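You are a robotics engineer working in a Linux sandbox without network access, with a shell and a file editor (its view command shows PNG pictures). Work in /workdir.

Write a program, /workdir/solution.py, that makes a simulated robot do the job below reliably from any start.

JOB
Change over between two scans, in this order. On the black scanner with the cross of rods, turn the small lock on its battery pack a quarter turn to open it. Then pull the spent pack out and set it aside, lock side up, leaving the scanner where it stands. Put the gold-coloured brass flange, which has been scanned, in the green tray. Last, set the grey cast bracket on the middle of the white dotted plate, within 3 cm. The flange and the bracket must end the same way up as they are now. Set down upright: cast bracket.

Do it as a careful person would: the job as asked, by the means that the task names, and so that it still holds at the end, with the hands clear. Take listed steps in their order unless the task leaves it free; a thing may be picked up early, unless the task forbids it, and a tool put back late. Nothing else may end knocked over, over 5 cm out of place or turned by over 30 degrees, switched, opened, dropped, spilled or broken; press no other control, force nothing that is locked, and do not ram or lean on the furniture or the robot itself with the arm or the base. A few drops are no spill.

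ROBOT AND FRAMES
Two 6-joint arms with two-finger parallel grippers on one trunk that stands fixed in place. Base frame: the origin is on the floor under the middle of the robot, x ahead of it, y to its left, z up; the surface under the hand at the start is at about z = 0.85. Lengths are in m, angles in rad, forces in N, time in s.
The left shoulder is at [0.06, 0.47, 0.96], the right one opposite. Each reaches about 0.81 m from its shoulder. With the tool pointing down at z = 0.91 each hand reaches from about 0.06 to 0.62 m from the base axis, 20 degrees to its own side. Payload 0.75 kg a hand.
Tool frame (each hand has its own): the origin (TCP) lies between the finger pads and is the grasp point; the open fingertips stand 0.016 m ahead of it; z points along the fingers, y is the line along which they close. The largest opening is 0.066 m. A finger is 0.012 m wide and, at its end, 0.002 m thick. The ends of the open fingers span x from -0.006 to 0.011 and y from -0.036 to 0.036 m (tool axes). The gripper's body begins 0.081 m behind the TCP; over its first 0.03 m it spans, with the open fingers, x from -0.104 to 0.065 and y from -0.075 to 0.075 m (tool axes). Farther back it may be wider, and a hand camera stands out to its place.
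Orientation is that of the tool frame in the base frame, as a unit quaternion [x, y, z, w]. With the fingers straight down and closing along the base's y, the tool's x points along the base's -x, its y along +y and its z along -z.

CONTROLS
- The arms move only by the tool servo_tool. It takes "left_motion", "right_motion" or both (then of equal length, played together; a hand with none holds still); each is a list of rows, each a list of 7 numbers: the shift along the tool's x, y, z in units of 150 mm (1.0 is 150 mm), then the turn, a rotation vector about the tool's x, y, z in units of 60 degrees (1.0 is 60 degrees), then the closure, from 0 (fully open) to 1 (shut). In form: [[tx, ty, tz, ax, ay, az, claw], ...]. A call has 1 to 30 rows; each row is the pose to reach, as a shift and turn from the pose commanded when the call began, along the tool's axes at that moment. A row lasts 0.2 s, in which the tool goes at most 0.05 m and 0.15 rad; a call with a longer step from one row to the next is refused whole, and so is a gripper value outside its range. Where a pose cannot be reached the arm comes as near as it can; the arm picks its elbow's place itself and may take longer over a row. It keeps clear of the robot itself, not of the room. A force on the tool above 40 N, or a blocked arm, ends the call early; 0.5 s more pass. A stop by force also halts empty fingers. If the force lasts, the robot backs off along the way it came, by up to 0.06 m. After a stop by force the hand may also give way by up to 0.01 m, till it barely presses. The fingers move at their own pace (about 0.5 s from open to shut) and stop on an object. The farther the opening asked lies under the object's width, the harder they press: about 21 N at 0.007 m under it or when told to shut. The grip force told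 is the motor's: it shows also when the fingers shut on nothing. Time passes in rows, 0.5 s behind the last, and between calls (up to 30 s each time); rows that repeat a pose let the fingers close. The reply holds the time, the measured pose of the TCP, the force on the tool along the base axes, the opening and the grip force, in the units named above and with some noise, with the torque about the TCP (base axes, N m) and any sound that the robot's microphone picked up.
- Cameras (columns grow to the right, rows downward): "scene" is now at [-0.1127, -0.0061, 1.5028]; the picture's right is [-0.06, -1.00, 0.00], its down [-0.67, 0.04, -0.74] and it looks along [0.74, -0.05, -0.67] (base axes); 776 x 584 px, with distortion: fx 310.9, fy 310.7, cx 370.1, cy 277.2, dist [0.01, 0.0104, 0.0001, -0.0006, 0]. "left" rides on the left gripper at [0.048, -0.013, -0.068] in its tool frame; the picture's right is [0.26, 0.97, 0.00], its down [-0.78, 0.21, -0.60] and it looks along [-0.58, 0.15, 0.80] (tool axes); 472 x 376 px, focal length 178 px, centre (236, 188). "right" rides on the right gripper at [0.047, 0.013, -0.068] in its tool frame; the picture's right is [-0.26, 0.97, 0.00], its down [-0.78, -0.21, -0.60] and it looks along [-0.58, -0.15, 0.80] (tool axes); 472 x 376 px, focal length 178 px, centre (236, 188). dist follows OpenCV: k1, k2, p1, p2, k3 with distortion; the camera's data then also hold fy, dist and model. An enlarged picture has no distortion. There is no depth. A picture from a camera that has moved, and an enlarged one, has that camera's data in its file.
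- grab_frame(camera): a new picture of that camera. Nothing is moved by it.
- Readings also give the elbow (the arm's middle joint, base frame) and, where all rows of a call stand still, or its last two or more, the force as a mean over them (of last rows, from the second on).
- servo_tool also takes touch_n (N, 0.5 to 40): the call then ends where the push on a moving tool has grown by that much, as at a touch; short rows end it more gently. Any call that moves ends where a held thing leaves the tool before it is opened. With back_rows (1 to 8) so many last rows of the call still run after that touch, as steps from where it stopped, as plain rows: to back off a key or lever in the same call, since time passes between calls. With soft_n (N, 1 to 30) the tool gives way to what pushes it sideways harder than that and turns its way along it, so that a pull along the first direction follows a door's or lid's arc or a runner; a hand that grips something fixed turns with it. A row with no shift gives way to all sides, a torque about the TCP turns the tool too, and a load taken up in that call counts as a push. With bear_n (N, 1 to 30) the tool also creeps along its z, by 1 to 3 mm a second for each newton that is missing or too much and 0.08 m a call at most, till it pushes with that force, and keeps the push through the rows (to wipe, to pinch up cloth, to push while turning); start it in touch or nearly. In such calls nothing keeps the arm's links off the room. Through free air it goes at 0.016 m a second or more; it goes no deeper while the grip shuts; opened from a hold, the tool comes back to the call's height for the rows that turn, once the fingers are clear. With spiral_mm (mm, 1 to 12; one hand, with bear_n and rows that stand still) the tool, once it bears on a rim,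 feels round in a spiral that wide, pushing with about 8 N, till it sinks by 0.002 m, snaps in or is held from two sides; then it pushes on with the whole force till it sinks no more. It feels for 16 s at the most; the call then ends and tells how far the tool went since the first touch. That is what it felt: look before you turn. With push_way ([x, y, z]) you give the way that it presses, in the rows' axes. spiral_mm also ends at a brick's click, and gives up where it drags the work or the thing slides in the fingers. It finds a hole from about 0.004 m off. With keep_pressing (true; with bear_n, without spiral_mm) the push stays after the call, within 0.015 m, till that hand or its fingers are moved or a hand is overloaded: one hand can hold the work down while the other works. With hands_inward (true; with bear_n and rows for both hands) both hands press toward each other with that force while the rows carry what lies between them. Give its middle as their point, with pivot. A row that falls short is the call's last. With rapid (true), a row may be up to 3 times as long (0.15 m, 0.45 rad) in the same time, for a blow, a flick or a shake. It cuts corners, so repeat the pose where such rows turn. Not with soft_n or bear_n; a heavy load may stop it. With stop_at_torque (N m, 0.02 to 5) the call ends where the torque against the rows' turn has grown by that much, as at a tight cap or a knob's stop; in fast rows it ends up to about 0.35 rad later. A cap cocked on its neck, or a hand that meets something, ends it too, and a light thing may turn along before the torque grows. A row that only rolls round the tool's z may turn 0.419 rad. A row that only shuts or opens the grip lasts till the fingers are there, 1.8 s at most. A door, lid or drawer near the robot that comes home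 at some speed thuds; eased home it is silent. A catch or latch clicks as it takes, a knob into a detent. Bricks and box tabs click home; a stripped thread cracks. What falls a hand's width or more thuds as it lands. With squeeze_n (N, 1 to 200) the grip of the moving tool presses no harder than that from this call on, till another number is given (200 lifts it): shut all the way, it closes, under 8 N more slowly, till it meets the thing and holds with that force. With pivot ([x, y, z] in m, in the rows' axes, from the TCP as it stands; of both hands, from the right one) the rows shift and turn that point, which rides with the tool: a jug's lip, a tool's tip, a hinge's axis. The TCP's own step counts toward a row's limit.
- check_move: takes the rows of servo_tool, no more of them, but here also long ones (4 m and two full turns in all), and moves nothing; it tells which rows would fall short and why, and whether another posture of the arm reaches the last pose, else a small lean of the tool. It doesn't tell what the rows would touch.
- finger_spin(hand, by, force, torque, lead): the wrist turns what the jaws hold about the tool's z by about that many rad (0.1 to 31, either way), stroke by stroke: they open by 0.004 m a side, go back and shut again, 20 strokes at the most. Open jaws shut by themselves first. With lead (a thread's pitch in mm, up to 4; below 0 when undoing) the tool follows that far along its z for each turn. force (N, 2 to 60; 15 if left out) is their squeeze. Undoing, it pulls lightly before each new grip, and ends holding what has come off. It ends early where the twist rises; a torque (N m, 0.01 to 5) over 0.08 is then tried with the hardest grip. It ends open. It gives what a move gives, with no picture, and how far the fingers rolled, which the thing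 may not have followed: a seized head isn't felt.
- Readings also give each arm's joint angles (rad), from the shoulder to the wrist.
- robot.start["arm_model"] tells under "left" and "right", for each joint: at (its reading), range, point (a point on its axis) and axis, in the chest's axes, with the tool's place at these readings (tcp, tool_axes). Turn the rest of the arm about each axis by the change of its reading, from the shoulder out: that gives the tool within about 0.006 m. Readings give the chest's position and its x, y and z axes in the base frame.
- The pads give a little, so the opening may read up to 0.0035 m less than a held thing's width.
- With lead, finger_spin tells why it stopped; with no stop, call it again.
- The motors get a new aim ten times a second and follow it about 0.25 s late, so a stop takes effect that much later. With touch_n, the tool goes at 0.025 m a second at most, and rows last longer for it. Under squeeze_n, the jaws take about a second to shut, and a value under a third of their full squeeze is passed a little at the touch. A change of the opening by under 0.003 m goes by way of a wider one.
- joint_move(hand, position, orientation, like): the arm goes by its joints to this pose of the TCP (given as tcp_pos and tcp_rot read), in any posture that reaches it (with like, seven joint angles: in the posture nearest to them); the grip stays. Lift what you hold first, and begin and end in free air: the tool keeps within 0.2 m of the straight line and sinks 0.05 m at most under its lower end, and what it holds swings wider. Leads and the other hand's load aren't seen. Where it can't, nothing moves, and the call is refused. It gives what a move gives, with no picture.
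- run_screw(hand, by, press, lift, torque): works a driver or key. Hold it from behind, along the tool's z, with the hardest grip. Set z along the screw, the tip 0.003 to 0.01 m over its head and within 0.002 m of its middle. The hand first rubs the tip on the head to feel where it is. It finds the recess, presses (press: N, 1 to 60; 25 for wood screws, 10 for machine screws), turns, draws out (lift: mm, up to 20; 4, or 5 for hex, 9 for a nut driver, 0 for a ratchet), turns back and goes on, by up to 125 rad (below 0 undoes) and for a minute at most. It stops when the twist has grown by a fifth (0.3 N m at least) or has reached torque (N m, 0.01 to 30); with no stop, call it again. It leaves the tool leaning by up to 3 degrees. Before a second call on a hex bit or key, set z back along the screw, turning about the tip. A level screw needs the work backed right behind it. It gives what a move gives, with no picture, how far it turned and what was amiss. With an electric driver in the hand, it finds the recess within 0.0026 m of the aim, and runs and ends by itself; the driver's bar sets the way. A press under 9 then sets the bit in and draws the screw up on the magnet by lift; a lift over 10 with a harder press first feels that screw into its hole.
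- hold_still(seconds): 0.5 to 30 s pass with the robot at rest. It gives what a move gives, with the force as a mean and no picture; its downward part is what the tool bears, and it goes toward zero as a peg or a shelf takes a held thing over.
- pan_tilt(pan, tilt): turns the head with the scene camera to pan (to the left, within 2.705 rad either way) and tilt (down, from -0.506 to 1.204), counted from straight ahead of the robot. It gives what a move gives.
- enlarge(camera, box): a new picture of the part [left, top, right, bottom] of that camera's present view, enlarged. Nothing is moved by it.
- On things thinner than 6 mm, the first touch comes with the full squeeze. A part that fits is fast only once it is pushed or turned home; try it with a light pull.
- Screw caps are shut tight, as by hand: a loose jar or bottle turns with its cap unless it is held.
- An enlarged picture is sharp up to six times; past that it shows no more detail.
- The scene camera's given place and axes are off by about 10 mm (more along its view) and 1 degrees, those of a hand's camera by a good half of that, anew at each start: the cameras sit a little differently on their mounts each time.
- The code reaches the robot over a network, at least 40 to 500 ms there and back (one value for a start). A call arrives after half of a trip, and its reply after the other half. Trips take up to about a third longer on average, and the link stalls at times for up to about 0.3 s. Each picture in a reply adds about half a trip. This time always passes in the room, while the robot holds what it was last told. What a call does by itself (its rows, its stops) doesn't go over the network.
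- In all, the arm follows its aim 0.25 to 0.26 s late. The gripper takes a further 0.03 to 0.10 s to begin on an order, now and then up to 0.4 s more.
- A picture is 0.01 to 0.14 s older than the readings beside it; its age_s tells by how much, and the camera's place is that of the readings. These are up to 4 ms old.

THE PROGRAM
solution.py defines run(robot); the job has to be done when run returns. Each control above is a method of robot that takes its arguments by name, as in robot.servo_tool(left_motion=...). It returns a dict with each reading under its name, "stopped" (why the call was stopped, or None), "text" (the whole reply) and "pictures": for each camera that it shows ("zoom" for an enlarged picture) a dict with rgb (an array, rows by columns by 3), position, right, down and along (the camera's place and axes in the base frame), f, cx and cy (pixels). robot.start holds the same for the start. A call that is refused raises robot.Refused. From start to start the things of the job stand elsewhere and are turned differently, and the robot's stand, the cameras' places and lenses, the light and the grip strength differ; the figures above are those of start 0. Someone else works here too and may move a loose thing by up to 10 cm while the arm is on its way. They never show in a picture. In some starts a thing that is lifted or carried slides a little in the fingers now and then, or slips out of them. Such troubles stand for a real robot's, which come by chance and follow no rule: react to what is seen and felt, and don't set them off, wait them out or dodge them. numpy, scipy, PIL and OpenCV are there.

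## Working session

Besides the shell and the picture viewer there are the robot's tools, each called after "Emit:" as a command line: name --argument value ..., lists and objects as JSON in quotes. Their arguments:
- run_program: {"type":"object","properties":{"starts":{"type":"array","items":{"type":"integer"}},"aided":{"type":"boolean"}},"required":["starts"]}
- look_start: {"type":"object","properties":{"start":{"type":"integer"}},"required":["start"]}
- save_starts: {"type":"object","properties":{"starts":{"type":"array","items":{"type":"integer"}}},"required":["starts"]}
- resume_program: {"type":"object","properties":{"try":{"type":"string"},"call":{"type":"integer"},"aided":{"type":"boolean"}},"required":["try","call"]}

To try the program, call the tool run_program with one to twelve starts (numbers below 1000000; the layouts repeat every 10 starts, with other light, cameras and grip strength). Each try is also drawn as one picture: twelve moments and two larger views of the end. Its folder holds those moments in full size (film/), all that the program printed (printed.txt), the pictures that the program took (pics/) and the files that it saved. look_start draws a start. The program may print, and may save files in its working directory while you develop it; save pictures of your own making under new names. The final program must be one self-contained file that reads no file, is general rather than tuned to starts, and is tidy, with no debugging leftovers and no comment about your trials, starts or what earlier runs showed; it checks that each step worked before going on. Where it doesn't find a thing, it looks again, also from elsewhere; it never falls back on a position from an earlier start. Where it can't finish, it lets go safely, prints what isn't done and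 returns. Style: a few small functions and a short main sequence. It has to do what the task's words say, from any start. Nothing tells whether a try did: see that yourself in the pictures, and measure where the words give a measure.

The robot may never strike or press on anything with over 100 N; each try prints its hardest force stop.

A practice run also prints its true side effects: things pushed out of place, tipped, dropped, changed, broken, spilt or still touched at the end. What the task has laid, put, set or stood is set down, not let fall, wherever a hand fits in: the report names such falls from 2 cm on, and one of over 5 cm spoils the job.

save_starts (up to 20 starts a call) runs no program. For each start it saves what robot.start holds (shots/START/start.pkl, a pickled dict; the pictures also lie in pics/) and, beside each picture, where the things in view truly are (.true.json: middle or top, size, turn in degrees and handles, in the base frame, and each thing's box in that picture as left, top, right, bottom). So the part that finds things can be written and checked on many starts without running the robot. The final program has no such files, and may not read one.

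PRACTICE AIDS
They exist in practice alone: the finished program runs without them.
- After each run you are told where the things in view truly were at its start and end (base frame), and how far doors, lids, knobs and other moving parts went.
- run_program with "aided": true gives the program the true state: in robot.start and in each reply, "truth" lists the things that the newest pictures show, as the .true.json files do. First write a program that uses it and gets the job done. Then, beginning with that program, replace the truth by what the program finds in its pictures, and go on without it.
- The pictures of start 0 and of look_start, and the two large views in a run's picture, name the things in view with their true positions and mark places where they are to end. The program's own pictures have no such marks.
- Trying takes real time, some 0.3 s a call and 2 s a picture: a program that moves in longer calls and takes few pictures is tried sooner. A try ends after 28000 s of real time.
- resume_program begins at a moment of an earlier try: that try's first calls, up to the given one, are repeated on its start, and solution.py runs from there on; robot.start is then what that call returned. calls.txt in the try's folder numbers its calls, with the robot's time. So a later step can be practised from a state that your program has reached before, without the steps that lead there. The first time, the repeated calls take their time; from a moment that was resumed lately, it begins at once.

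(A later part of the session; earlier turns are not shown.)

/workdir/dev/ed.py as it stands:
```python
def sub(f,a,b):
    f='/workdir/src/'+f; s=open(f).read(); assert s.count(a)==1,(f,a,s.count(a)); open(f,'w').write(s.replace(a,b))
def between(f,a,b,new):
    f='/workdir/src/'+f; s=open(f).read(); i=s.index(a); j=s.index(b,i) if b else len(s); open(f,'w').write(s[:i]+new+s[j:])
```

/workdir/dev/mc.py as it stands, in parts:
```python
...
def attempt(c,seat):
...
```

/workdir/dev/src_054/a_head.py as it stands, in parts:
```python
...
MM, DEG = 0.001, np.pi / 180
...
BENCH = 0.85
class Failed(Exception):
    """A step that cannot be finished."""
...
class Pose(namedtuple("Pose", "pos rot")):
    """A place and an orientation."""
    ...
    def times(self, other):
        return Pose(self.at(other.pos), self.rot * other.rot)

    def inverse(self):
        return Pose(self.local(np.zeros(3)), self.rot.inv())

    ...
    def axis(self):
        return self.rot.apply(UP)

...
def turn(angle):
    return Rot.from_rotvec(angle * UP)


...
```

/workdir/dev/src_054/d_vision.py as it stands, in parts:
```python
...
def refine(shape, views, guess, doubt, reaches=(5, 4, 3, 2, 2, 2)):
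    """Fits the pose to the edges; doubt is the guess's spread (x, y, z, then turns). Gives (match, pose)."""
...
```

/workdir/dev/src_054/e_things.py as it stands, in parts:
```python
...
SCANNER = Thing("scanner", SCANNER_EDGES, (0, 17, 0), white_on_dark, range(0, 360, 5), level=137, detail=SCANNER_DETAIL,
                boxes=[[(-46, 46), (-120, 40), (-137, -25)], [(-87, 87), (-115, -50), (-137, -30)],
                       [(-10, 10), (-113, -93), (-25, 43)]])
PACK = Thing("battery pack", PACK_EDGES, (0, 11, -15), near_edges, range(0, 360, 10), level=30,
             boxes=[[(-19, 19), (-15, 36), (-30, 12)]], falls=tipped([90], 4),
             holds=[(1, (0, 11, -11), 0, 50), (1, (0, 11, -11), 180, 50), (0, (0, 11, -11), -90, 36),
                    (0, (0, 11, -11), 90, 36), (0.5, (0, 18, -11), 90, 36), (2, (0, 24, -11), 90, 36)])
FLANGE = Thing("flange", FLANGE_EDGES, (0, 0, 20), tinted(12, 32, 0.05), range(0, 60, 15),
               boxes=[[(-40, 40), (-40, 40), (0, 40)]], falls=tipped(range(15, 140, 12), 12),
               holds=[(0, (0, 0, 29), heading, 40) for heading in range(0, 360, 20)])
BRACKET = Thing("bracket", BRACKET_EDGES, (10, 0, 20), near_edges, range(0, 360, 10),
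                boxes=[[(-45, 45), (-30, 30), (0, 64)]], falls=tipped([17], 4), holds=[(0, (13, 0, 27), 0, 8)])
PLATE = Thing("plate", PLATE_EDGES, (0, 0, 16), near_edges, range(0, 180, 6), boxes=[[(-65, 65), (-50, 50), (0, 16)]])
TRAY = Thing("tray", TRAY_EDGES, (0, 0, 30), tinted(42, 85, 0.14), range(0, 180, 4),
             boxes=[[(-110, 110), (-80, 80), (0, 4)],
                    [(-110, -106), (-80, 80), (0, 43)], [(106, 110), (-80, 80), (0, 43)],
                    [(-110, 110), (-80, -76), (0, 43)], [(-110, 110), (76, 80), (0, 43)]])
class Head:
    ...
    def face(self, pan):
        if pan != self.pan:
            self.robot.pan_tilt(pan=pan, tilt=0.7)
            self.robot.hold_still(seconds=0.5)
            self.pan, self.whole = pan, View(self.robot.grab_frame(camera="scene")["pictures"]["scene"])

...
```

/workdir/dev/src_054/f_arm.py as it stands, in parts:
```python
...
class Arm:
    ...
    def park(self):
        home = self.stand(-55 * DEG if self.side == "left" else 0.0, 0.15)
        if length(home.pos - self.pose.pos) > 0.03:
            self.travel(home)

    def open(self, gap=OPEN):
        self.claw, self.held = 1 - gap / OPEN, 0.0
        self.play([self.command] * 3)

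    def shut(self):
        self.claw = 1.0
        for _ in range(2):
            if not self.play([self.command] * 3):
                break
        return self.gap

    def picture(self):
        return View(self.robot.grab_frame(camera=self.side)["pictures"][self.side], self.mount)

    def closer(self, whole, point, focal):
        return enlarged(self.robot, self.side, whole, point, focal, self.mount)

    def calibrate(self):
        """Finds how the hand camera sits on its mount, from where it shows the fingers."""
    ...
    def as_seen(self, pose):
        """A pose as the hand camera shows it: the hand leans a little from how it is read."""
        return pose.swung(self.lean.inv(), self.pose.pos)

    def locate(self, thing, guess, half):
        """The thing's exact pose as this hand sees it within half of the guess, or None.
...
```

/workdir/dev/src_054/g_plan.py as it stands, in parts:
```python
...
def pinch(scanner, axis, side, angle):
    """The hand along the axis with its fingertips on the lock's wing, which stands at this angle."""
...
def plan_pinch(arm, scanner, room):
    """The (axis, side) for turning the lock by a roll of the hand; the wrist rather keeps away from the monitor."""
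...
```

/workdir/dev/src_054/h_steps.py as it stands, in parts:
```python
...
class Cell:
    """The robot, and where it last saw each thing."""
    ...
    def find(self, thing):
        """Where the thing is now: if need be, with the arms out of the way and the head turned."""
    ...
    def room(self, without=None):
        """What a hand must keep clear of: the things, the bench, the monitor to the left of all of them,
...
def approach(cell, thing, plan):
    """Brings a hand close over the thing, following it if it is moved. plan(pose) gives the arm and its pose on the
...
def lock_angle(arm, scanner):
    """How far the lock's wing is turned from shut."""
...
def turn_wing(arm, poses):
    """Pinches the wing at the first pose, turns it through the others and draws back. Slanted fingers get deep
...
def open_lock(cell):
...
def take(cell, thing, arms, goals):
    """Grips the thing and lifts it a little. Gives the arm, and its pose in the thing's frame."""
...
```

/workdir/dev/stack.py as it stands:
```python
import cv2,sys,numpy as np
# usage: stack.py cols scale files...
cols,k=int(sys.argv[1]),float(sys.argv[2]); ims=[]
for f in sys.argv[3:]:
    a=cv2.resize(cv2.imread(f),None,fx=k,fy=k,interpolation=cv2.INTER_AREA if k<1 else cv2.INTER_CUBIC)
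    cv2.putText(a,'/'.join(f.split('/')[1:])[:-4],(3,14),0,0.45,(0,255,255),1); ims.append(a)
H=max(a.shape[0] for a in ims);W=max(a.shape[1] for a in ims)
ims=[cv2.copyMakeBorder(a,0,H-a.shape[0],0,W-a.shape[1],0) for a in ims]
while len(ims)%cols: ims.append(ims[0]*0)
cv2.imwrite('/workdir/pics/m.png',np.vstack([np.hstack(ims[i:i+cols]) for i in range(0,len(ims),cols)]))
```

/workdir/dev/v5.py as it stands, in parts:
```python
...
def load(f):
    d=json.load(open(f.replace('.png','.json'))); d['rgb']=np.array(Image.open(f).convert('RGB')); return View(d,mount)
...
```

View /workdir/pics/m.png

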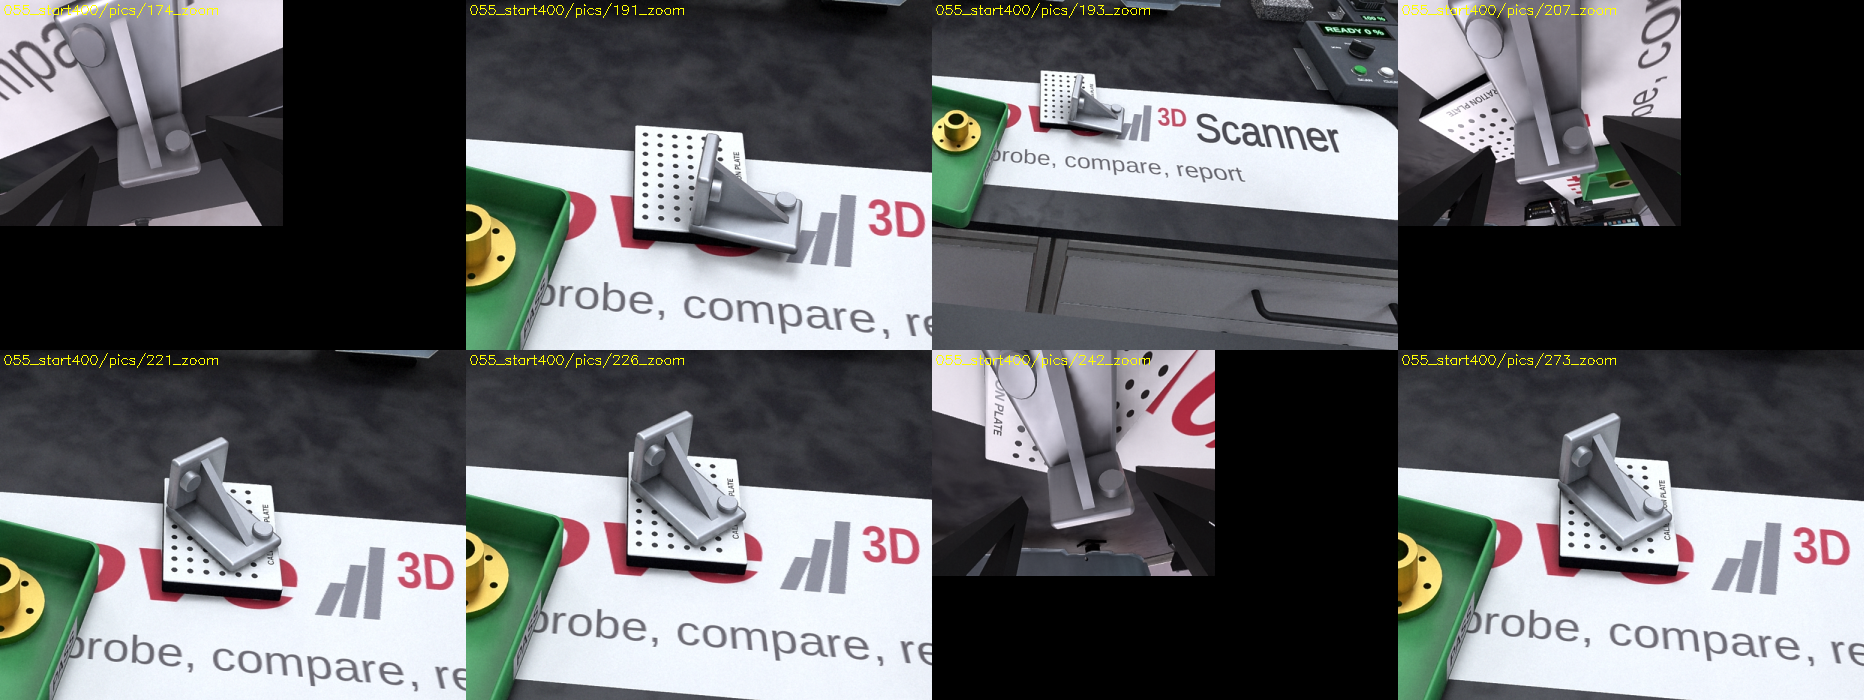

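```bash
cd /workdir; cat > dev/seq.py <<'E'
import sys,glob,json,os
# list pictures of a run with the camera they came from
for run in sys.argv[1:]:
    out=[]
    for f in sorted(glob.glob(f'runs/{run}/pics/*.json')):
        j=json.load(open(f)); p=j.get('position',[0,0,0]); n=os.path.basename(f)[:-5]
        if n.endswith('zoom'): out.append(n[:3]+('H' if p[2]>1.4 else 'h'))
    print(run,' '.join(out))
E
python3 dev/seq.py 055_start404 055_start407 055_start409
```

```text
055_start404 006h 012h 019H 020H 021H 025H 027h 032h 034h 049h 051h 057H 058H 060H 061H 062H 064H 065H 066H 068H 069H 070H 071H 072H 074H 076H 077H 078H 084H 086h 091h 109h 111H 112H 113H 114H 118H 120h 126h 136H 137H 138H 139H 149h 152H 153H 154H 155H 156H 157H 158H 160H 162h 167h 177H 178H 179H 180H 181H 182H 184H 185H 187h 192h 201H 202H 203H 212h 217H 218H
055_start407 006h 013h 020H 021H 022H 027H 028H 029H 030H 032H 034h 039h 042h 067h 069h 075H 076H 078H 079H 080H 082H 083H 084H 085H 087H 088H 089H 090H 092H 093H 097H 098H 101h 106h 126h 128H 129H 132H 134h 138h 152H 153H 154H 155H 158H 159H 161h 165h 174H 183h 185H 186H 187H 188H 191H 193h 197h 207H 208H 209H 211H 213h 218h 225H 226H 235h 237H 238H
055_start409 006h 011h 019H 020H 021H 025H 028h 033h 035h 053h 055h 062H 064H 065H 066H 067H 069H 070H 071H 073H 074H 075H 076H 077H 079H 081H 085H 087h 092h 107H 108H 112H 114h 118h 120h 121H 122H 123H 125H 126H 127H 131H 133h 138h 158h 160H 161H 163H 164H 167h 171h 179H 188h 191H 192H 193H 196H 198h 202h 213H 214H 224h 229H 230H 231H 232H 233H
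```

```bash
cd /workdir; A=runs/055_start404/pics; B=runs/055_start407/pics; C=runs/055_start409/pics; python3 dev/stack.py 4 0.55 $A/177_zoom.png $A/181_zoom.png $A/184_zoom.png $A/218_zoom.png $B/152_zoom.png $B/155_zoom.png $B/207_zoom.png $B/209_zoom.png $C/107_zoom.png $C/120_zoom.png $C/138_zoom.png $C/158_zoom.png
```

```text
(no output)
```

View /workdir/pics/m.png

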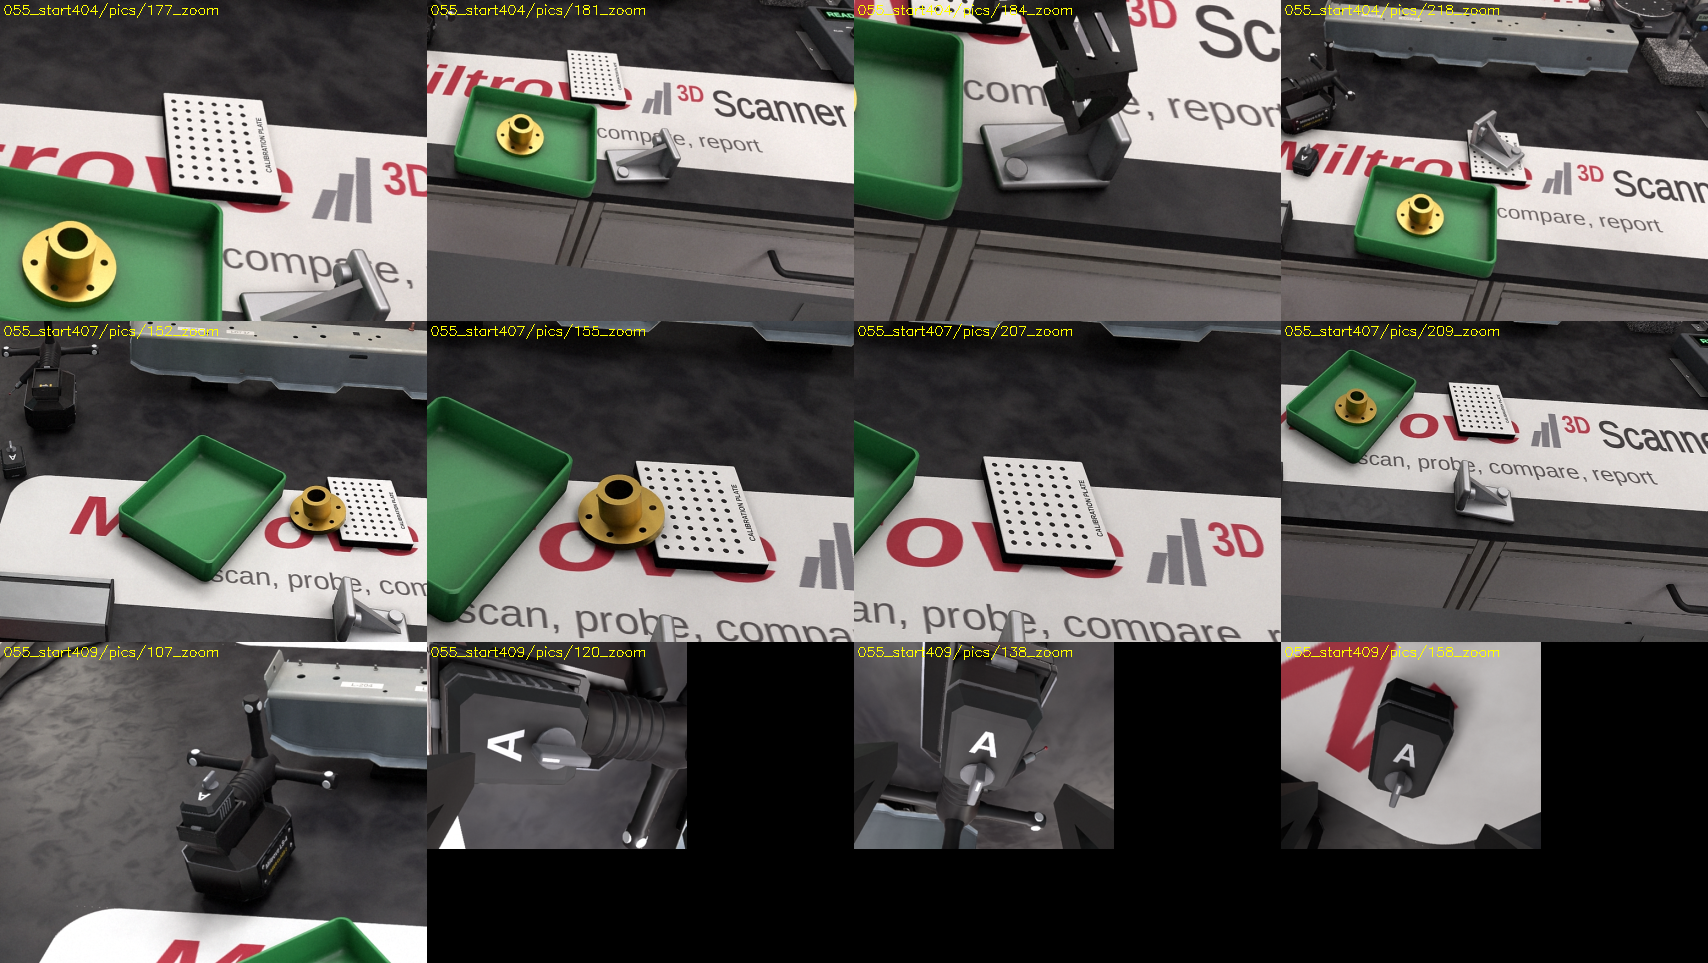

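```bash
cd /workdir; cat dev/test_drop.py; cat dev/test_rec.py; cat dev/ed.py; grep -n "def lock_angle" -A62 src/h_steps.py; grep -n "def remove_pack" -A20 src/h_steps.py
```

```text
_carry, _dropped = carry, set()
def carry(cell, arm, thing, grip, goals, onto):
    if thing not in _dropped:
        _dropped.add(thing)
        rng = np.random.default_rng(int(abs(arm.pose.pos.sum()) * 1e7))
        put, way = plan_carry(arm, thing, grip, goals(), cell.room(thing))
        arm.settle(way[0], within=6 * MM, tries=1)
        k = rng.integers(len(way) // 3 if thing is not PACK else 1, len(way))
        arm.move(*way[1:k + 1] or way[:1], pace=0.6)
        log("SLIP test", thing.name, k, len(way), arm.pose.pos / MM)
        arm.open()
        raise Hitch("test drop")
    return _carry(cell, arm, thing, grip, goals, onto)

def run(robot):
    cell = Cell(robot); cell.head.face(0.1)
    for arm in (cell.left, cell.right): arm.park()
    cell.left.calibrate(); cell.left.park()
    for thing in (TRAY, PLATE, FLANGE, BRACKET): cell.find(thing)
    S=((.585,.346,56),(.589,.229,36),(.613,.343,82),(.617,.201,102),(.694,.276,-93))
    t=cell.places[TRAY].pos
    k=int(np.argmin([length(t[:2]-np.array(p)) for p in ((.5,.08),(.366,-.058),(.418,.056),(.375,.005),(.395,.11))]))
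    x,y,a=S[k]
    cell.places[SCANNER]=cell.places[PACK]=Pose(np.array([x,y,.987]),turn(a*DEG))
    try: remove_pack(cell); print('ok')
    except Failed as e: print(e)
def sub(f,a,b):
    f='/workdir/src/'+f; s=open(f).read(); assert s.count(a)==1,(f,a,s.count(a)); open(f,'w').write(s.replace(a,b))
def between(f,a,b,new):
    f='/workdir/src/'+f; s=open(f).read(); i=s.index(a); j=s.index(b,i) if b else len(s); open(f,'w').write(s[:i]+new+s[j:])
86:def lock_angle(arm, scanner):
87-    """How far the lock's wing is turned from shut."""
88-    whole = arm.picture()
89-    close = arm.closer(whole, scanner.pos, 560)
90-    _, pack = refine(SCANNER.detail, [whole, close], arm.as_seen(scanner), [4 * MM] * 3 + [3 * DEG] * 3)
91-    rots = [pack.rot * turn(angle * DEG) for angle in range(-6, 100, 3)]
92-    guesses = search(WING_EDGES, close, pack.pos[None], rots, 2)
93-    _, wing = best_fit(WING_EDGES, [close], guesses, [0.6 * MM] * 3 + [DEG, DEG, 5 * DEG])
94-    log("  wing", _, wrap(wing.yaw - pack.yaw) / DEG)
95-    dump("wing", [close], [(WING_EDGES, wing), (SCANNER.detail, pack)])
96-    return wrap(wing.yaw - pack.yaw)
97-
98-
99-def turn_wing(arm, poses):
100-    """Pinches the wing at the first pose, turns it through the others and draws back. Slanted fingers get deep
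101-    enough only once they are nearly shut. A light push keeps the scanner from turning along."""
102-    slant = abs(poses[0].rot.apply([0, 1, 0])[2])
103-    arm.move(arm.backed(poses[0], 0.028))
104-    arm.open(0.014 + 0.007 * slant)
105-    arm.settle(poses[0].shifted(-0.013 * poses[0].axis), within=1.5 * MM)
106-    arm.settle(poses[0], within=3 * MM, pace=0.2, tries=1)
107-    state(arm, "down")
108-    if slant > 0.4:
109-        arm.open(0.01)
110-        arm.settle(poses[0], pace=0.2, tries=0)
111-        state(arm, "deeper")
112-    if 0.001 < arm.shut() < 0.011:
113-        state(arm, "shut")
114-        arm.move(*(pose.shifted(-0.005 * UP) for pose in poses[1:]), pace=0.5)
115-    state(arm, "turned")
116-    arm.open(0.016)
117-    arm.move(arm.backed(arm.pose, 0.04), pace=0.5)
118-    arm.open()
119-
120-
121-def open_lock(cell):
122-    def plan(scanner):
123-        option = plan_pinch(arm, scanner, cell.room())
124-        return arm, scanner.inverse().times(pinch(scanner, *option, 0)), option
125-
126-    arm = cell.left
127-    for enough in np.array([87, 87, 84, 80, 80]) * DEG:
128-        scanner, (_, _, option) = approach(cell, SCANNER, plan)
129-        angle = lock_angle(arm, scanner)
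130-        if angle > enough:
131-            return
132-        turn_wing(arm, [pinch(scanner, *option, a) for a in np.linspace(angle, 94 * DEG, 7)])
133-        scanner = arm.locate(SCANNER, scanner, 0.012)
134-        if scanner and lock_angle(arm, scanner) > enough:
135-            cell.places[SCANNER] = scanner
136-            return
137-    raise Failed("the lock doesn't open")
138-
139-
140-def take(cell, thing, arms, goals):
141-    """Grips the thing and lifts it a little. Gives the arm, and its pose in the thing's frame."""
142-    def plan(pose):
143-        return plan_grip(arms, thing, pose, goals(), cell.room(thing))
144-
145-    seen_as = thing if thing in cell.places else SCANNER  # the pack, while it is still in the scanner
146-    pose, (arm, grip, width) = approach(cell, seen_as, plan)
147-    cell.places[thing], target = pose, pose.times(grip)
148-    arm.settle(arm.backed(target, 0.016), within=3 * MM)
223:def remove_pack(cell):
224-    def goals():
225-        spots = [goal for goal in cell.free_spots(PACK, seat) if apart(goal[1], seat) > 0.12]
226-        return spots + (list(lying_spots(cell, spots)) if PACK in cell.places and cell.places[PACK].fallen else [])
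227-
228-    pack = PACK in cell.places and cell.find(PACK)
229-    if pack and pack.axis[2] > 0.99 and pack.pos[2] > BENCH + 0.1:  # it has slipped back into the scanner
230-        cell.places[SCANNER] = cell.places.pop(PACK)
231-        open_lock(cell)
232-    for thing in (TRAY, PLATE, FLANGE, BRACKET):
233-        cell.find(thing)
234-    seat = cell.places[SCANNER].pos
235-    bring(cell, PACK, [cell.left], goals, lambda pose: abs(pose.pos[2] - BENCH - PACK.level) < 0.015)
236-
237-
238-def stopovers(cell, thing):
239-    """Goals within reach of both hands, for when the true goal is too far for the one that holds the thing."""
240-    return [(cost + 12, *rest) for cost, *rest in cell.free_spots(thing, [0.45, 0, BENCH]) if cost < 3]
241-
242-
243-def move_flange(cell):
```

```bash
cd /workdir; cp -r src dev/src_055; cat > /tmp/e.py <<'E'
import sys; sys.path.insert(0,'dev')
from ed import *
sub('h_steps.py','''def lock_angle(arm, scanner):
    """How far the lock's wing is turned from shut."""
    whole = arm.picture()
    close = arm.closer(whole, scanner.pos, 560)
    _, pack = refine(SCANNER.detail, [whole, close], arm.as_seen(scanner), [4 * MM] * 3 + [3 * DEG] * 3)
''','''def lock_angle(arm, thing, pose):
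    """How far the lock's wing is turned from shut."""
    whole = arm.picture()
    close = arm.closer(whole, pose.pos, 560)
    _, pack = refine(thing.detail, [whole, close], arm.as_seen(pose), [4 * MM] * 3 + [3 * DEG] * 3)
''')
sub('h_steps.py','(SCANNER.detail, pack)])','(thing.detail, pack)])')
between('h_steps.py','def open_lock(cell):','def take(','''def open_lock(cell, thing=SCANNER, aims=(87, 87, 84, 80, 80)):
    """Turns the lock, on the scanner or on the loose pack, till it is seen past the aim (degrees) of that attempt."""
    def plan(pose):
        option = plan_pinch(arm, pose, cell.room())
        return arm, pose.inverse().times(pinch(pose, *option, 0)), option

    arm = cell.left
    for aim in aims:
        pose, (_, _, option) = approach(cell, thing, plan)
        angle = lock_angle(arm, thing, pose)
        if angle > aim * DEG:
            return
        turn_wing(arm, [pinch(pose, *option, a) for a in np.linspace(angle, 94 * DEG, 7)])
        pose = arm.locate(thing, pose, 0.012)
        if pose and lock_angle(arm, thing, pose) > aim * DEG:
            cell.places[thing] = pose
            return
    raise Failed("the lock doesn't open")


''')
sub('h_steps.py','''    pack = PACK in cell.places and cell.find(PACK)
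    if pack and pack.axis[2] > 0.99 and pack.pos[2] > BENCH + 0.1:  # it has slipped back into the scanner
''','''    slipped = PACK in cell.places and cell.find(PACK)
    if slipped and slipped.axis[2] > 0.99 and slipped.pos[2] > BENCH + 0.1:  # back into the scanner
''')
sub('h_steps.py','''BENCH - PACK.level) < 0.015)
''','''BENCH - PACK.level) < 0.015)
    if slipped:  # a fall can turn the lock back
        open_lock(cell, PACK, (83, 83, 80, 75))
        cell.left.park()
''')
E
python3 /tmp/e.py && dev/mk.sh
```

```text
(no output)
```

Emit:
run_program --starts '[402]'

```text
start 402: the program ran to its end; ended at 278 s after 166 calls; force stops 0; side effects: none; picture: runs/056_start402/film.png
truly, at the start (base frame, m): scanner battery lock middle [0.614, 0.343, 0.992], turned to 0.0 degrees (shut 0.0, open 90.0); laser scanner middle [0.653, 0.334, 0.939], turned 78.0 degrees; brass flange middle [0.54, -0.19, 0.886], turned 0.0 degrees; pass tray top [0.418, 0.056, 0.854], turned 5.0 degrees; cast bracket middle [0.365, -0.224, 0.882], turned 61.0 degrees; calibration plate middle [0.54, -0.19, 0.858], turned 0.0 degrees; upright monitor middle [0.54, 0.561, 1.185], turned 0.0 degrees; parts tray middle [0.418, 0.056, 0.872], turned 5.0 degrees
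truly, at the end (base frame, m): scanner battery lock middle [0.505, 0.289, 0.885], turned to 90.0 degrees (shut 0.0, open 90.0); laser scanner middle [0.652, 0.336, 0.939], turned 79.0 degrees; brass flange middle [0.383, 0.06, 0.874], turned 19.0 degrees; pass tray top [0.418, 0.056, 0.854], turned 5.0 degrees; cast bracket middle [0.53, -0.189, 0.898], turned 33.0 degrees; calibration plate middle [0.54, -0.19, 0.858], turned 0.0 degrees; upright monitor middle [0.54, 0.561, 1.185], turned 0.0 degrees
truly, parts that move: scanner battery lock turns from 0 (shut) to 90 (open) degrees: 0 at the start, 0 to 90 on the way, 90 at the end; scan button slides from 0 (shut) to 3 (open) mm: -0 at the start, -0 to -0 on the way, -0 at the end; clear button slides from 0 (shut) to 3 (open) mm: -0 at the start, -0 to -0 on the way, -0 at the end; cell top drawer slides from 0 (shut) to 400 (open) mm: 0 at the start, 0 to 0 on the way, 0 at the end
The change-over is done.
```

```bash
cd /workdir; diff -rq src dev/src_055; cat dev/mk.sh; sed -n 120,145p runs/055_start402/calls.txt | awk '{printf "%s:%s%s ", $1,$2,substr($4,1,1)}'; echo; grep -c . runs/056_start402/log.txt; grep -n -i "hitch\|lost\|wing" runs/056_start402/log.txt
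```

```text
Files src/h_steps.py and dev/src_055/h_steps.py differ
#!/bin/bash
# usage: mk.sh test.py  -> solution.py from src + debug + test
cd /workdir; cat src/a_head.py dev/dbg.py src/[b-y]_*.py "$@" > solution.py; python3 -m py_compile solution.py && rm -rf __pycache__
120:269.6s 121:271.5s 122:278.1s 123:284.6s 124:286.4s 125:288.0s 126:289.2s 127:291.2s 128:292.6s 129:293.7s 130:296.0s 131:298.1s 132:298.4g 133:298.6e 134:305.4s 135:306.4s 136:306.5e 137:306.7e 138:311.7s 139:311.8e 140:312.0g 141:312.1e 142:315.3s 143:316.7s 144:316.8g 145:316.9e 
159
19:  wing 0.52 0.8
28:  wing 0.61 90.51
```

```bash
cd /workdir; cat > dev/test_lock.py <<'E'

def run(robot):
    cell = Cell(robot); cell.head.face(0.1)
    for arm in (cell.left, cell.right): arm.park()
    cell.left.calibrate(); cell.left.park()
    for thing in (TRAY, PLATE, FLANGE, BRACKET, PACK): cell.find(thing)
    cell.places[SCANNER] = Pose(np.array([.613, .343, .987]), turn(81 * DEG))
    try:
        open_lock(cell, PACK, (83, 83, 80, 75)); cell.left.park(); print('ok')
    except Failed as e: print(e)
E
dev/mk.sh dev/test_lock.py
```

```text
(no output)
```

Emit:
resume_program --try "055_start402" --call 135

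```text
start 402: the program ran to its end; ended at 394 s after 54 calls; force stops 0; side effects: none; picture: runs/057_start402/film.png
truly, at the start (base frame, m): scanner battery lock middle [0.614, 0.343, 0.992], turned to 0.0 degrees (shut 0.0, open 90.0); laser scanner middle [0.653, 0.334, 0.939], turned 78.0 degrees; brass flange middle [0.54, -0.19, 0.886], turned 0.0 degrees; pass tray top [0.418, 0.056, 0.854], turned 5.0 degrees; cast bracket middle [0.365, -0.224, 0.882], turned 61.0 degrees; calibration plate middle [0.54, -0.19, 0.858], turned 0.0 degrees; upright monitor middle [0.54, 0.561, 1.185], turned 0.0 degrees; parts tray middle [0.418, 0.056, 0.872], turned 5.0 degrees
truly, at the end (base frame, m): scanner battery lock middle [0.504, 0.292, 0.885], turned to 87.2 degrees (shut 0.0, open 90.0); laser scanner middle [0.652, 0.337, 0.939], turned 81.0 degrees; brass flange middle [0.54, -0.19, 0.886], turned 0.0 degrees; pass tray top [0.418, 0.056, 0.854], turned 5.0 degrees; cast bracket middle [0.365, -0.224, 0.882], turned 61.0 degrees; calibration plate middle [0.54, -0.19, 0.858], turned 0.0 degrees; upright monitor middle [0.54, 0.561, 1.185], turned 0.0 degrees
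truly, parts that move: scanner battery lock turns from 0 (shut) to 90 (open) degrees: 0 at the start, 0 to 90 on the way, 87.2 at the end
ok
```

```bash
cd /workdir; cut -c1-200 runs/057_start402/log.txt | tail -32; ls runs/057_start402/*.jpg | tail -8
```

```text
  head flange 0.69 [ 528.7 -185.2  873.6] 0.04 tilt 0.99
    -> d05
  head bracket 0.59 [ 362.2 -223.1  847. ] 60.55 tilt 2.49
    -> d06
  head bracket 0.42 [671.3 393.  857.4] -153.12 tilt 1.89
    -> d07
  head bracket 0.4 [ 484.8 -177.4  871. ] 89.01 tilt 2.88
    -> d08
  head battery pack 0.78 [501.2 293.2 886. ] 118.73 tilt 1.88
    -> d09
  head battery pack 0.78 [500.6 293.  886.6] 118.7 tilt 1.79
    -> d10
plan pinch 1.94 [14.0, -1.89, 1] [15.6, 18.86, 19.06]
  head battery pack 0.79 [500.6 293.  886.6] 118.72 tilt 1.78
    -> d11
  hand battery pack 0.71 [504.  285.6 879.9] 119.38 lean [ 0.7  0.4 -0. ] off [ 3.3 -7.5 -6.7]
    -> d12
plan pinch 1.54 [12.0, 7.54, 1] [16.58, 18.81, 19.95]
  settle [ 0.4 -0.4 -0.9] [ 0.2  0.3 -0. ]
  hand battery pack 0.77 [504.6 285.9 879.7] 119.34 lean [ 0.5 -0.   0. ] off [ 1.  -0.3  0. ]
    -> d13
  wing 0.57 74.97
    -> d14
  settle [-0.3  0.   0.6] [-0.3 -0.2  0.2]
  settle [-0.2 -0.3 -0.6] [-0.1 -0.2  0.2]
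   down t 376.0 pos [503.9 286.3 899.2] F [4.6, -1.5, 8.3] gap 14.3 0.0
   shut t 377.4 pos [504.5 286.9 899.6] F [-2.3, 0.4, 8.0] gap 3.2 33.6
   turned t 379.8 pos [506.3 288.  899.7] F [-3.2, 1.3, 11.5] gap 3.2 32.6
  hand battery pack 0.77 [505.  293.1 879.6] 127.2 lean [-0.5 -0.4  0. ] off [ 0.4  7.2 -0.1]
    -> d15
  wing 0.56 86.58
    -> d16
runs/057_start402/d09_head_battery_pack.jpg
runs/057_start402/d10_head_battery_pack.jpg
runs/057_start402/d11_head_battery_pack.jpg
runs/057_start402/d12_hand_battery_pack.jpg
runs/057_start402/d13_hand_battery_pack.jpg
runs/057_start402/d14_wing.jpg
runs/057_start402/d15_hand_battery_pack.jpg
runs/057_start402/d16_wing.jpg
```

```bash
cd /workdir; cat dev/v5.py; echo ----; cat dev/off.py | head -60; echo ----; cat dev/dbg.py; for s in 350 353 354; do echo == $s; grep -n "SLIP test" -A14 runs/054_start$s/log.txt | tail -18 | cut -c1-150; done
```

```text
exec(open('dev/off.py').read())
import json
from PIL import Image
mount=Pose(np.array([-5.1,2.4,14.7])*MM,Rot.from_rotvec(np.array([-.3,.1,.2])*DEG))
def load(f):
    d=json.load(open(f.replace('.png','.json'))); d['rgb']=np.array(Image.open(f).convert('RGB')); return View(d,mount)
P='runs/053_start332/pics/'
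arm=Arm(R,'left'); arm.mount=mount
ax=np.array([34.9,45.4,0]); ax/=length(ax)
for face in (1,3):
  for w,z in (('132_left','133_zoom'),('147_left','148_zoom')):
    arm.picture=lambda:load(P+w+'.png'); arm.closer=lambda *a:load(P+z+'.png')
    rot=turn(bearing(ax))*Rot.from_euler('y',90*DEG)*turn(face*90*DEG)
    guess=Pose(np.array([.412,.331,.876])-rot.apply(PACK.anchor),rot); t=time.time()
    print(face,guess.pos/MM); p=arm.locate(PACK,guess,0.055); print('   %.1fs'%(time.time()-t))
    if p:
        w2,z2={'132_left':('137_left','138_zoom'),'147_left':('153_left','154_zoom')}[w]
        arm.picture=lambda:load(P+w2+'.png'); arm.closer=lambda *a:load(P+z2+'.png'); arm.locate(PACK,p,0.008)
----
# offline planning harness
import glob, pickle, time
src = open('src/a_head.py').read() + "\ndef _r(x): return round(float(x),1) if isinstance(x,(float,np.floating)) else [_r(y) for y in x] if isinstance(x,(list,tuple)) else x\ndef log(*a): print(*map(_r,a))\ndef dump(*a): pass\ndef state(*a): pass\ndef finish(): pass\nnp.set_printoptions(precision=1, suppress=True, linewidth=200)\n" + ''.join(open(f).read() for f in sorted(glob.glob('src/[b-y]_*.py')))
exec(src)
class R: start = pickle.load(open('shots/0/start.pkl','rb'))
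LAY = {
0: ((.692,.276,-94),(.54,-.09),(.395,.114,167),(.376,-.219,174)),
1: ((.604,.372,-6),(.54,-.09),(.383,.128,9),(.33,-.141,-63)),
2: ((.614,.343,78),(.54,-.19),(.418,.056,5),(.365,-.224,61)),
3: ((.586,.345,49),(.54,-.09),(.503,.097,-177),(.374,-.142,-66)),
4: ((.589,.229,33),(.54,-.19),(.366,-.058,-97),(.356,-.239,-91)),
5: ((.617,.201,102),(.54,-.19),(.375,.005,-107),(.333,-.206,116)),
6: ((.669,.354,90),(.59,-.14),(.622,.075,143),(.448,-.246,148)),
7: ((.712,.226,95),(.54,-.29),(.525,-.045,-34),(.339,-.253,84)),
8: ((.576,.33,43),(.54,-.19),(.564,.017,-116),(.33,-.32,12)),
9: ((.622,.292,79),(.54,-.09),(.414,.144,41),(.425,-.195,-2))}
def mkcell(n):
    s,p,t,b = LAY[n]
    c = Cell(R)
    c.places = {SCANNER: Pose(np.array([s[0],s[1],BENCH+.137]),turn(s[2]*DEG)), PLATE: Pose(np.array([*p,BENCH]),turn(0)), FLANGE: Pose(np.array([*p,BENCH+.016]),turn(0)),
      TRAY: Pose(np.array([*t[:2],BENCH]),turn(t[2]*DEG)), BRACKET: Pose(np.array([*b[:2],BENCH]),turn(b[2]*DEG))}
    return c
def topview(c, pts=(), hands=()):
    S=520; im=np.full((int(.62*S),int(1.15*S),3),255,np.uint8)
    P=lambda p:(int((0.62-p[1])*S),int((0.85-p[0])*S))
    for pose,boxes in c.room():
        for b in boxes:
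            if b[2][1]==BENCH: continue
            q=[P(pose.at([x,y,0])) for x,y in ((b[0][0],b[1][0]),(b[0][1],b[1][0]),(b[0][1],b[1][1]),(b[0][0],b[1][1]))]
            cv2.polylines(im,[np.array(q)],True,(0,0,0),1)
    for p,col in pts: cv2.circle(im,P(p),2,col,-1)
    for h in hands:
        for p in h.at(HAND_POINTS): cv2.circle(im,P(p),0,(255,0,0),-1)
        cv2.circle(im,P(h.pos),4,(255,0,255),-1)
    cv2.rectangle(im,(0,0),im.shape[1::-1],(0,0,0))
    return im
def sheet(ims,cols=3):
    while len(ims)%cols: ims.append(np.zeros_like(ims[0]))
    cv2.imwrite('pics/m.png',np.vstack([np.hstack(ims[i:i+cols]) for i in range(0,len(ims),cols)]))
----

import pickle, builtins
np.set_printoptions(precision=1, suppress=True, linewidth=200)
_log=[]
def _r(x):
    if isinstance(x,(float,np.floating)): return round(float(x),2)
    if isinstance(x,(list,tuple)): return [_r(y) for y in x]
    return x
def log(*a):
    with open('log.txt','a') as f: builtins.print(*[_r(x) for x in a],file=f)
def finish(): pass
def state(a, tag=''):
    L=a.last; s=a.side
    log('  ',tag,'t',L['t'],'pos',a.pose.pos/MM,'F',L[s+'_wrist_force'],'gap',a.gap*1000,L[s+'_gripper_force'])
_n=[0]
def dump(tag, views, items, k=1.0):
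    ims=[]
    for view in views:
        a=(255*(view.rgb[:,:,::-1]/255.)**0.7).astype(np.uint8).copy()
        for (sh,pose),col in zip(items,itertools.cycle([(0,0,255),(0,255,0),(255,0,255),(255,255,0),(0,255,255)])):
            if pose is None: continue
            for u in view.outline(sh,pose)[1]:
                if abs(u).max()<1e4: cv2.circle(a,(int(u[0]*16),int(u[1]*16)),10,col,-1,cv2.LINE_AA,4)
        ims.append(a)
    H=max(a.shape[0] for a in ims)
    _n[0]+=1; log('    -> d%02d'%_n[0])
    cv2.imwrite('d%02d_%s.jpg'%(_n[0],tag.replace(' ','_')), np.hstack([cv2.copyMakeBorder(a,0,H-a.shape[0],0,0,0) for a in ims]))
== 350
78-    -> d24
79-  head plate 0.56 [556.2 -87.1 847.1] 0.63 tilt 0.19
--
130:SLIP test flange 6 8 [460.   61.1 968.2]
131-SLIPPED or held up test drop
132-  head tray 0.48 [413.8 112.3 840.5] 168.82 tilt 0.73
133-    -> d38
134-  head tray 0.61 [414.  109.2 839.6] 168.53 tilt 0.51
135-    -> d39
136-  head flange 0.21 [541.2 -92.3 866.8] 60.37 tilt 1.75
137-    -> d40
138-  head flange 0.7 [482.6  65.7 868. ] 179.43 tilt 135.14
139-    -> d41
140-  head flange 0.7 [482.9  66.  867.5] 127.55 tilt 134.95
141-    -> d42
142-  head flange 0.71 [483.1  66.  867.3] 102.05 tilt 134.99
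143-    -> d43
144-plan grip flange inf None
== 353
74-    -> d23
75-  head battery pack 0.74 [489.6 277.3 871.2] 82.32 tilt 1.67
--
120:SLIP test flange 5 8 [482.6  32.5 967.7]
121-SLIPPED or held up test drop
122-  head tray 0.39 [512.3  95.6 846.6] 4.56 tilt 0.43
123-    -> d34
124-  head tray 0.73 [513.5  80.5 846.6] 5.26 tilt 0.42
125-    -> d35
126-  head flange 0.21 [544.9 -90.7 863.4] 1.65 tilt 2.58
127-    -> d36
128-  head flange 0.49 [502.5  94.3 872.6] 88.76 tilt 85.17
129-    -> d37
130-  head flange 0.49 [487.2  92.2 889. ] 110.36 tilt 98.79
131-    -> d38
132-  head flange 0.44 [488.5  92.  886.7] 121.38 tilt 101.1
133-    -> d39
134-  head flange 0.6 [492.3  90.7 889.6] 101.54 tilt 91.06
== 354
72-    -> d22
73-  head battery pack 0.72 [492.7 177.2 870.3] 75.75 tilt 1.07
--
118:SLIP test flange 6 9 [413.5 -91.  957.6]
119-SLIPPED or held up test drop
120-  head tray 0.66 [373.9 -54.2 845.9] 83.1 tilt 1.15
121-    -> d33
122-  head flange 0.19 [ 540.7 -186.4  862. ] 60.54 tilt 6.7
123-    -> d34
124-  head flange 0.43 [334.7 -55.2 879. ] 106.0 tilt 128.19
125-    -> d35
126-  head flange 0.47 [325.9 -54.1 890.1] 67.58 tilt 127.48
127-    -> d36
128-  head flange 0.44 [337.5 -55.6 875.3] 85.79 tilt 128.22
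129-    -> d37
130-  head flange 0.43 [339.2 -56.9 874.9] 86.53 tilt 128.45
131-    -> d38
132-  head flange 0.47 [328.7 -56.1 888.2] 77.56 tilt 127.6
```

```bash
cd /workdir; python3 dev/stack.py 3 0.8 runs/054_start350/d41*.jpg runs/054_start353/d40*.jpg runs/054_start354/d36*.jpg; python3 dev/seq.py 054_start350 054_start353 054_start354 | awk '{printf "%s:", $1; for(i=NF-16;i<=NF;i++) printf " %s",$i; print ""}'
```

```text
054_start350: 148h 165h 168H 169H 171H 173h 177h 192H 193H 194H 195H 196H 197H 198H 199H 201H 202H
054_start353: 221H 222H 223H 226H 227H 228H 230h 232H 233H 234H 236H 237H 238H 240h 243H 244H 245H
054_start354: 171H 172H 173H 174H 175H 177H 178H 182H 183H 184H 185H 186H 190H 191H 192H 193H 194H
```

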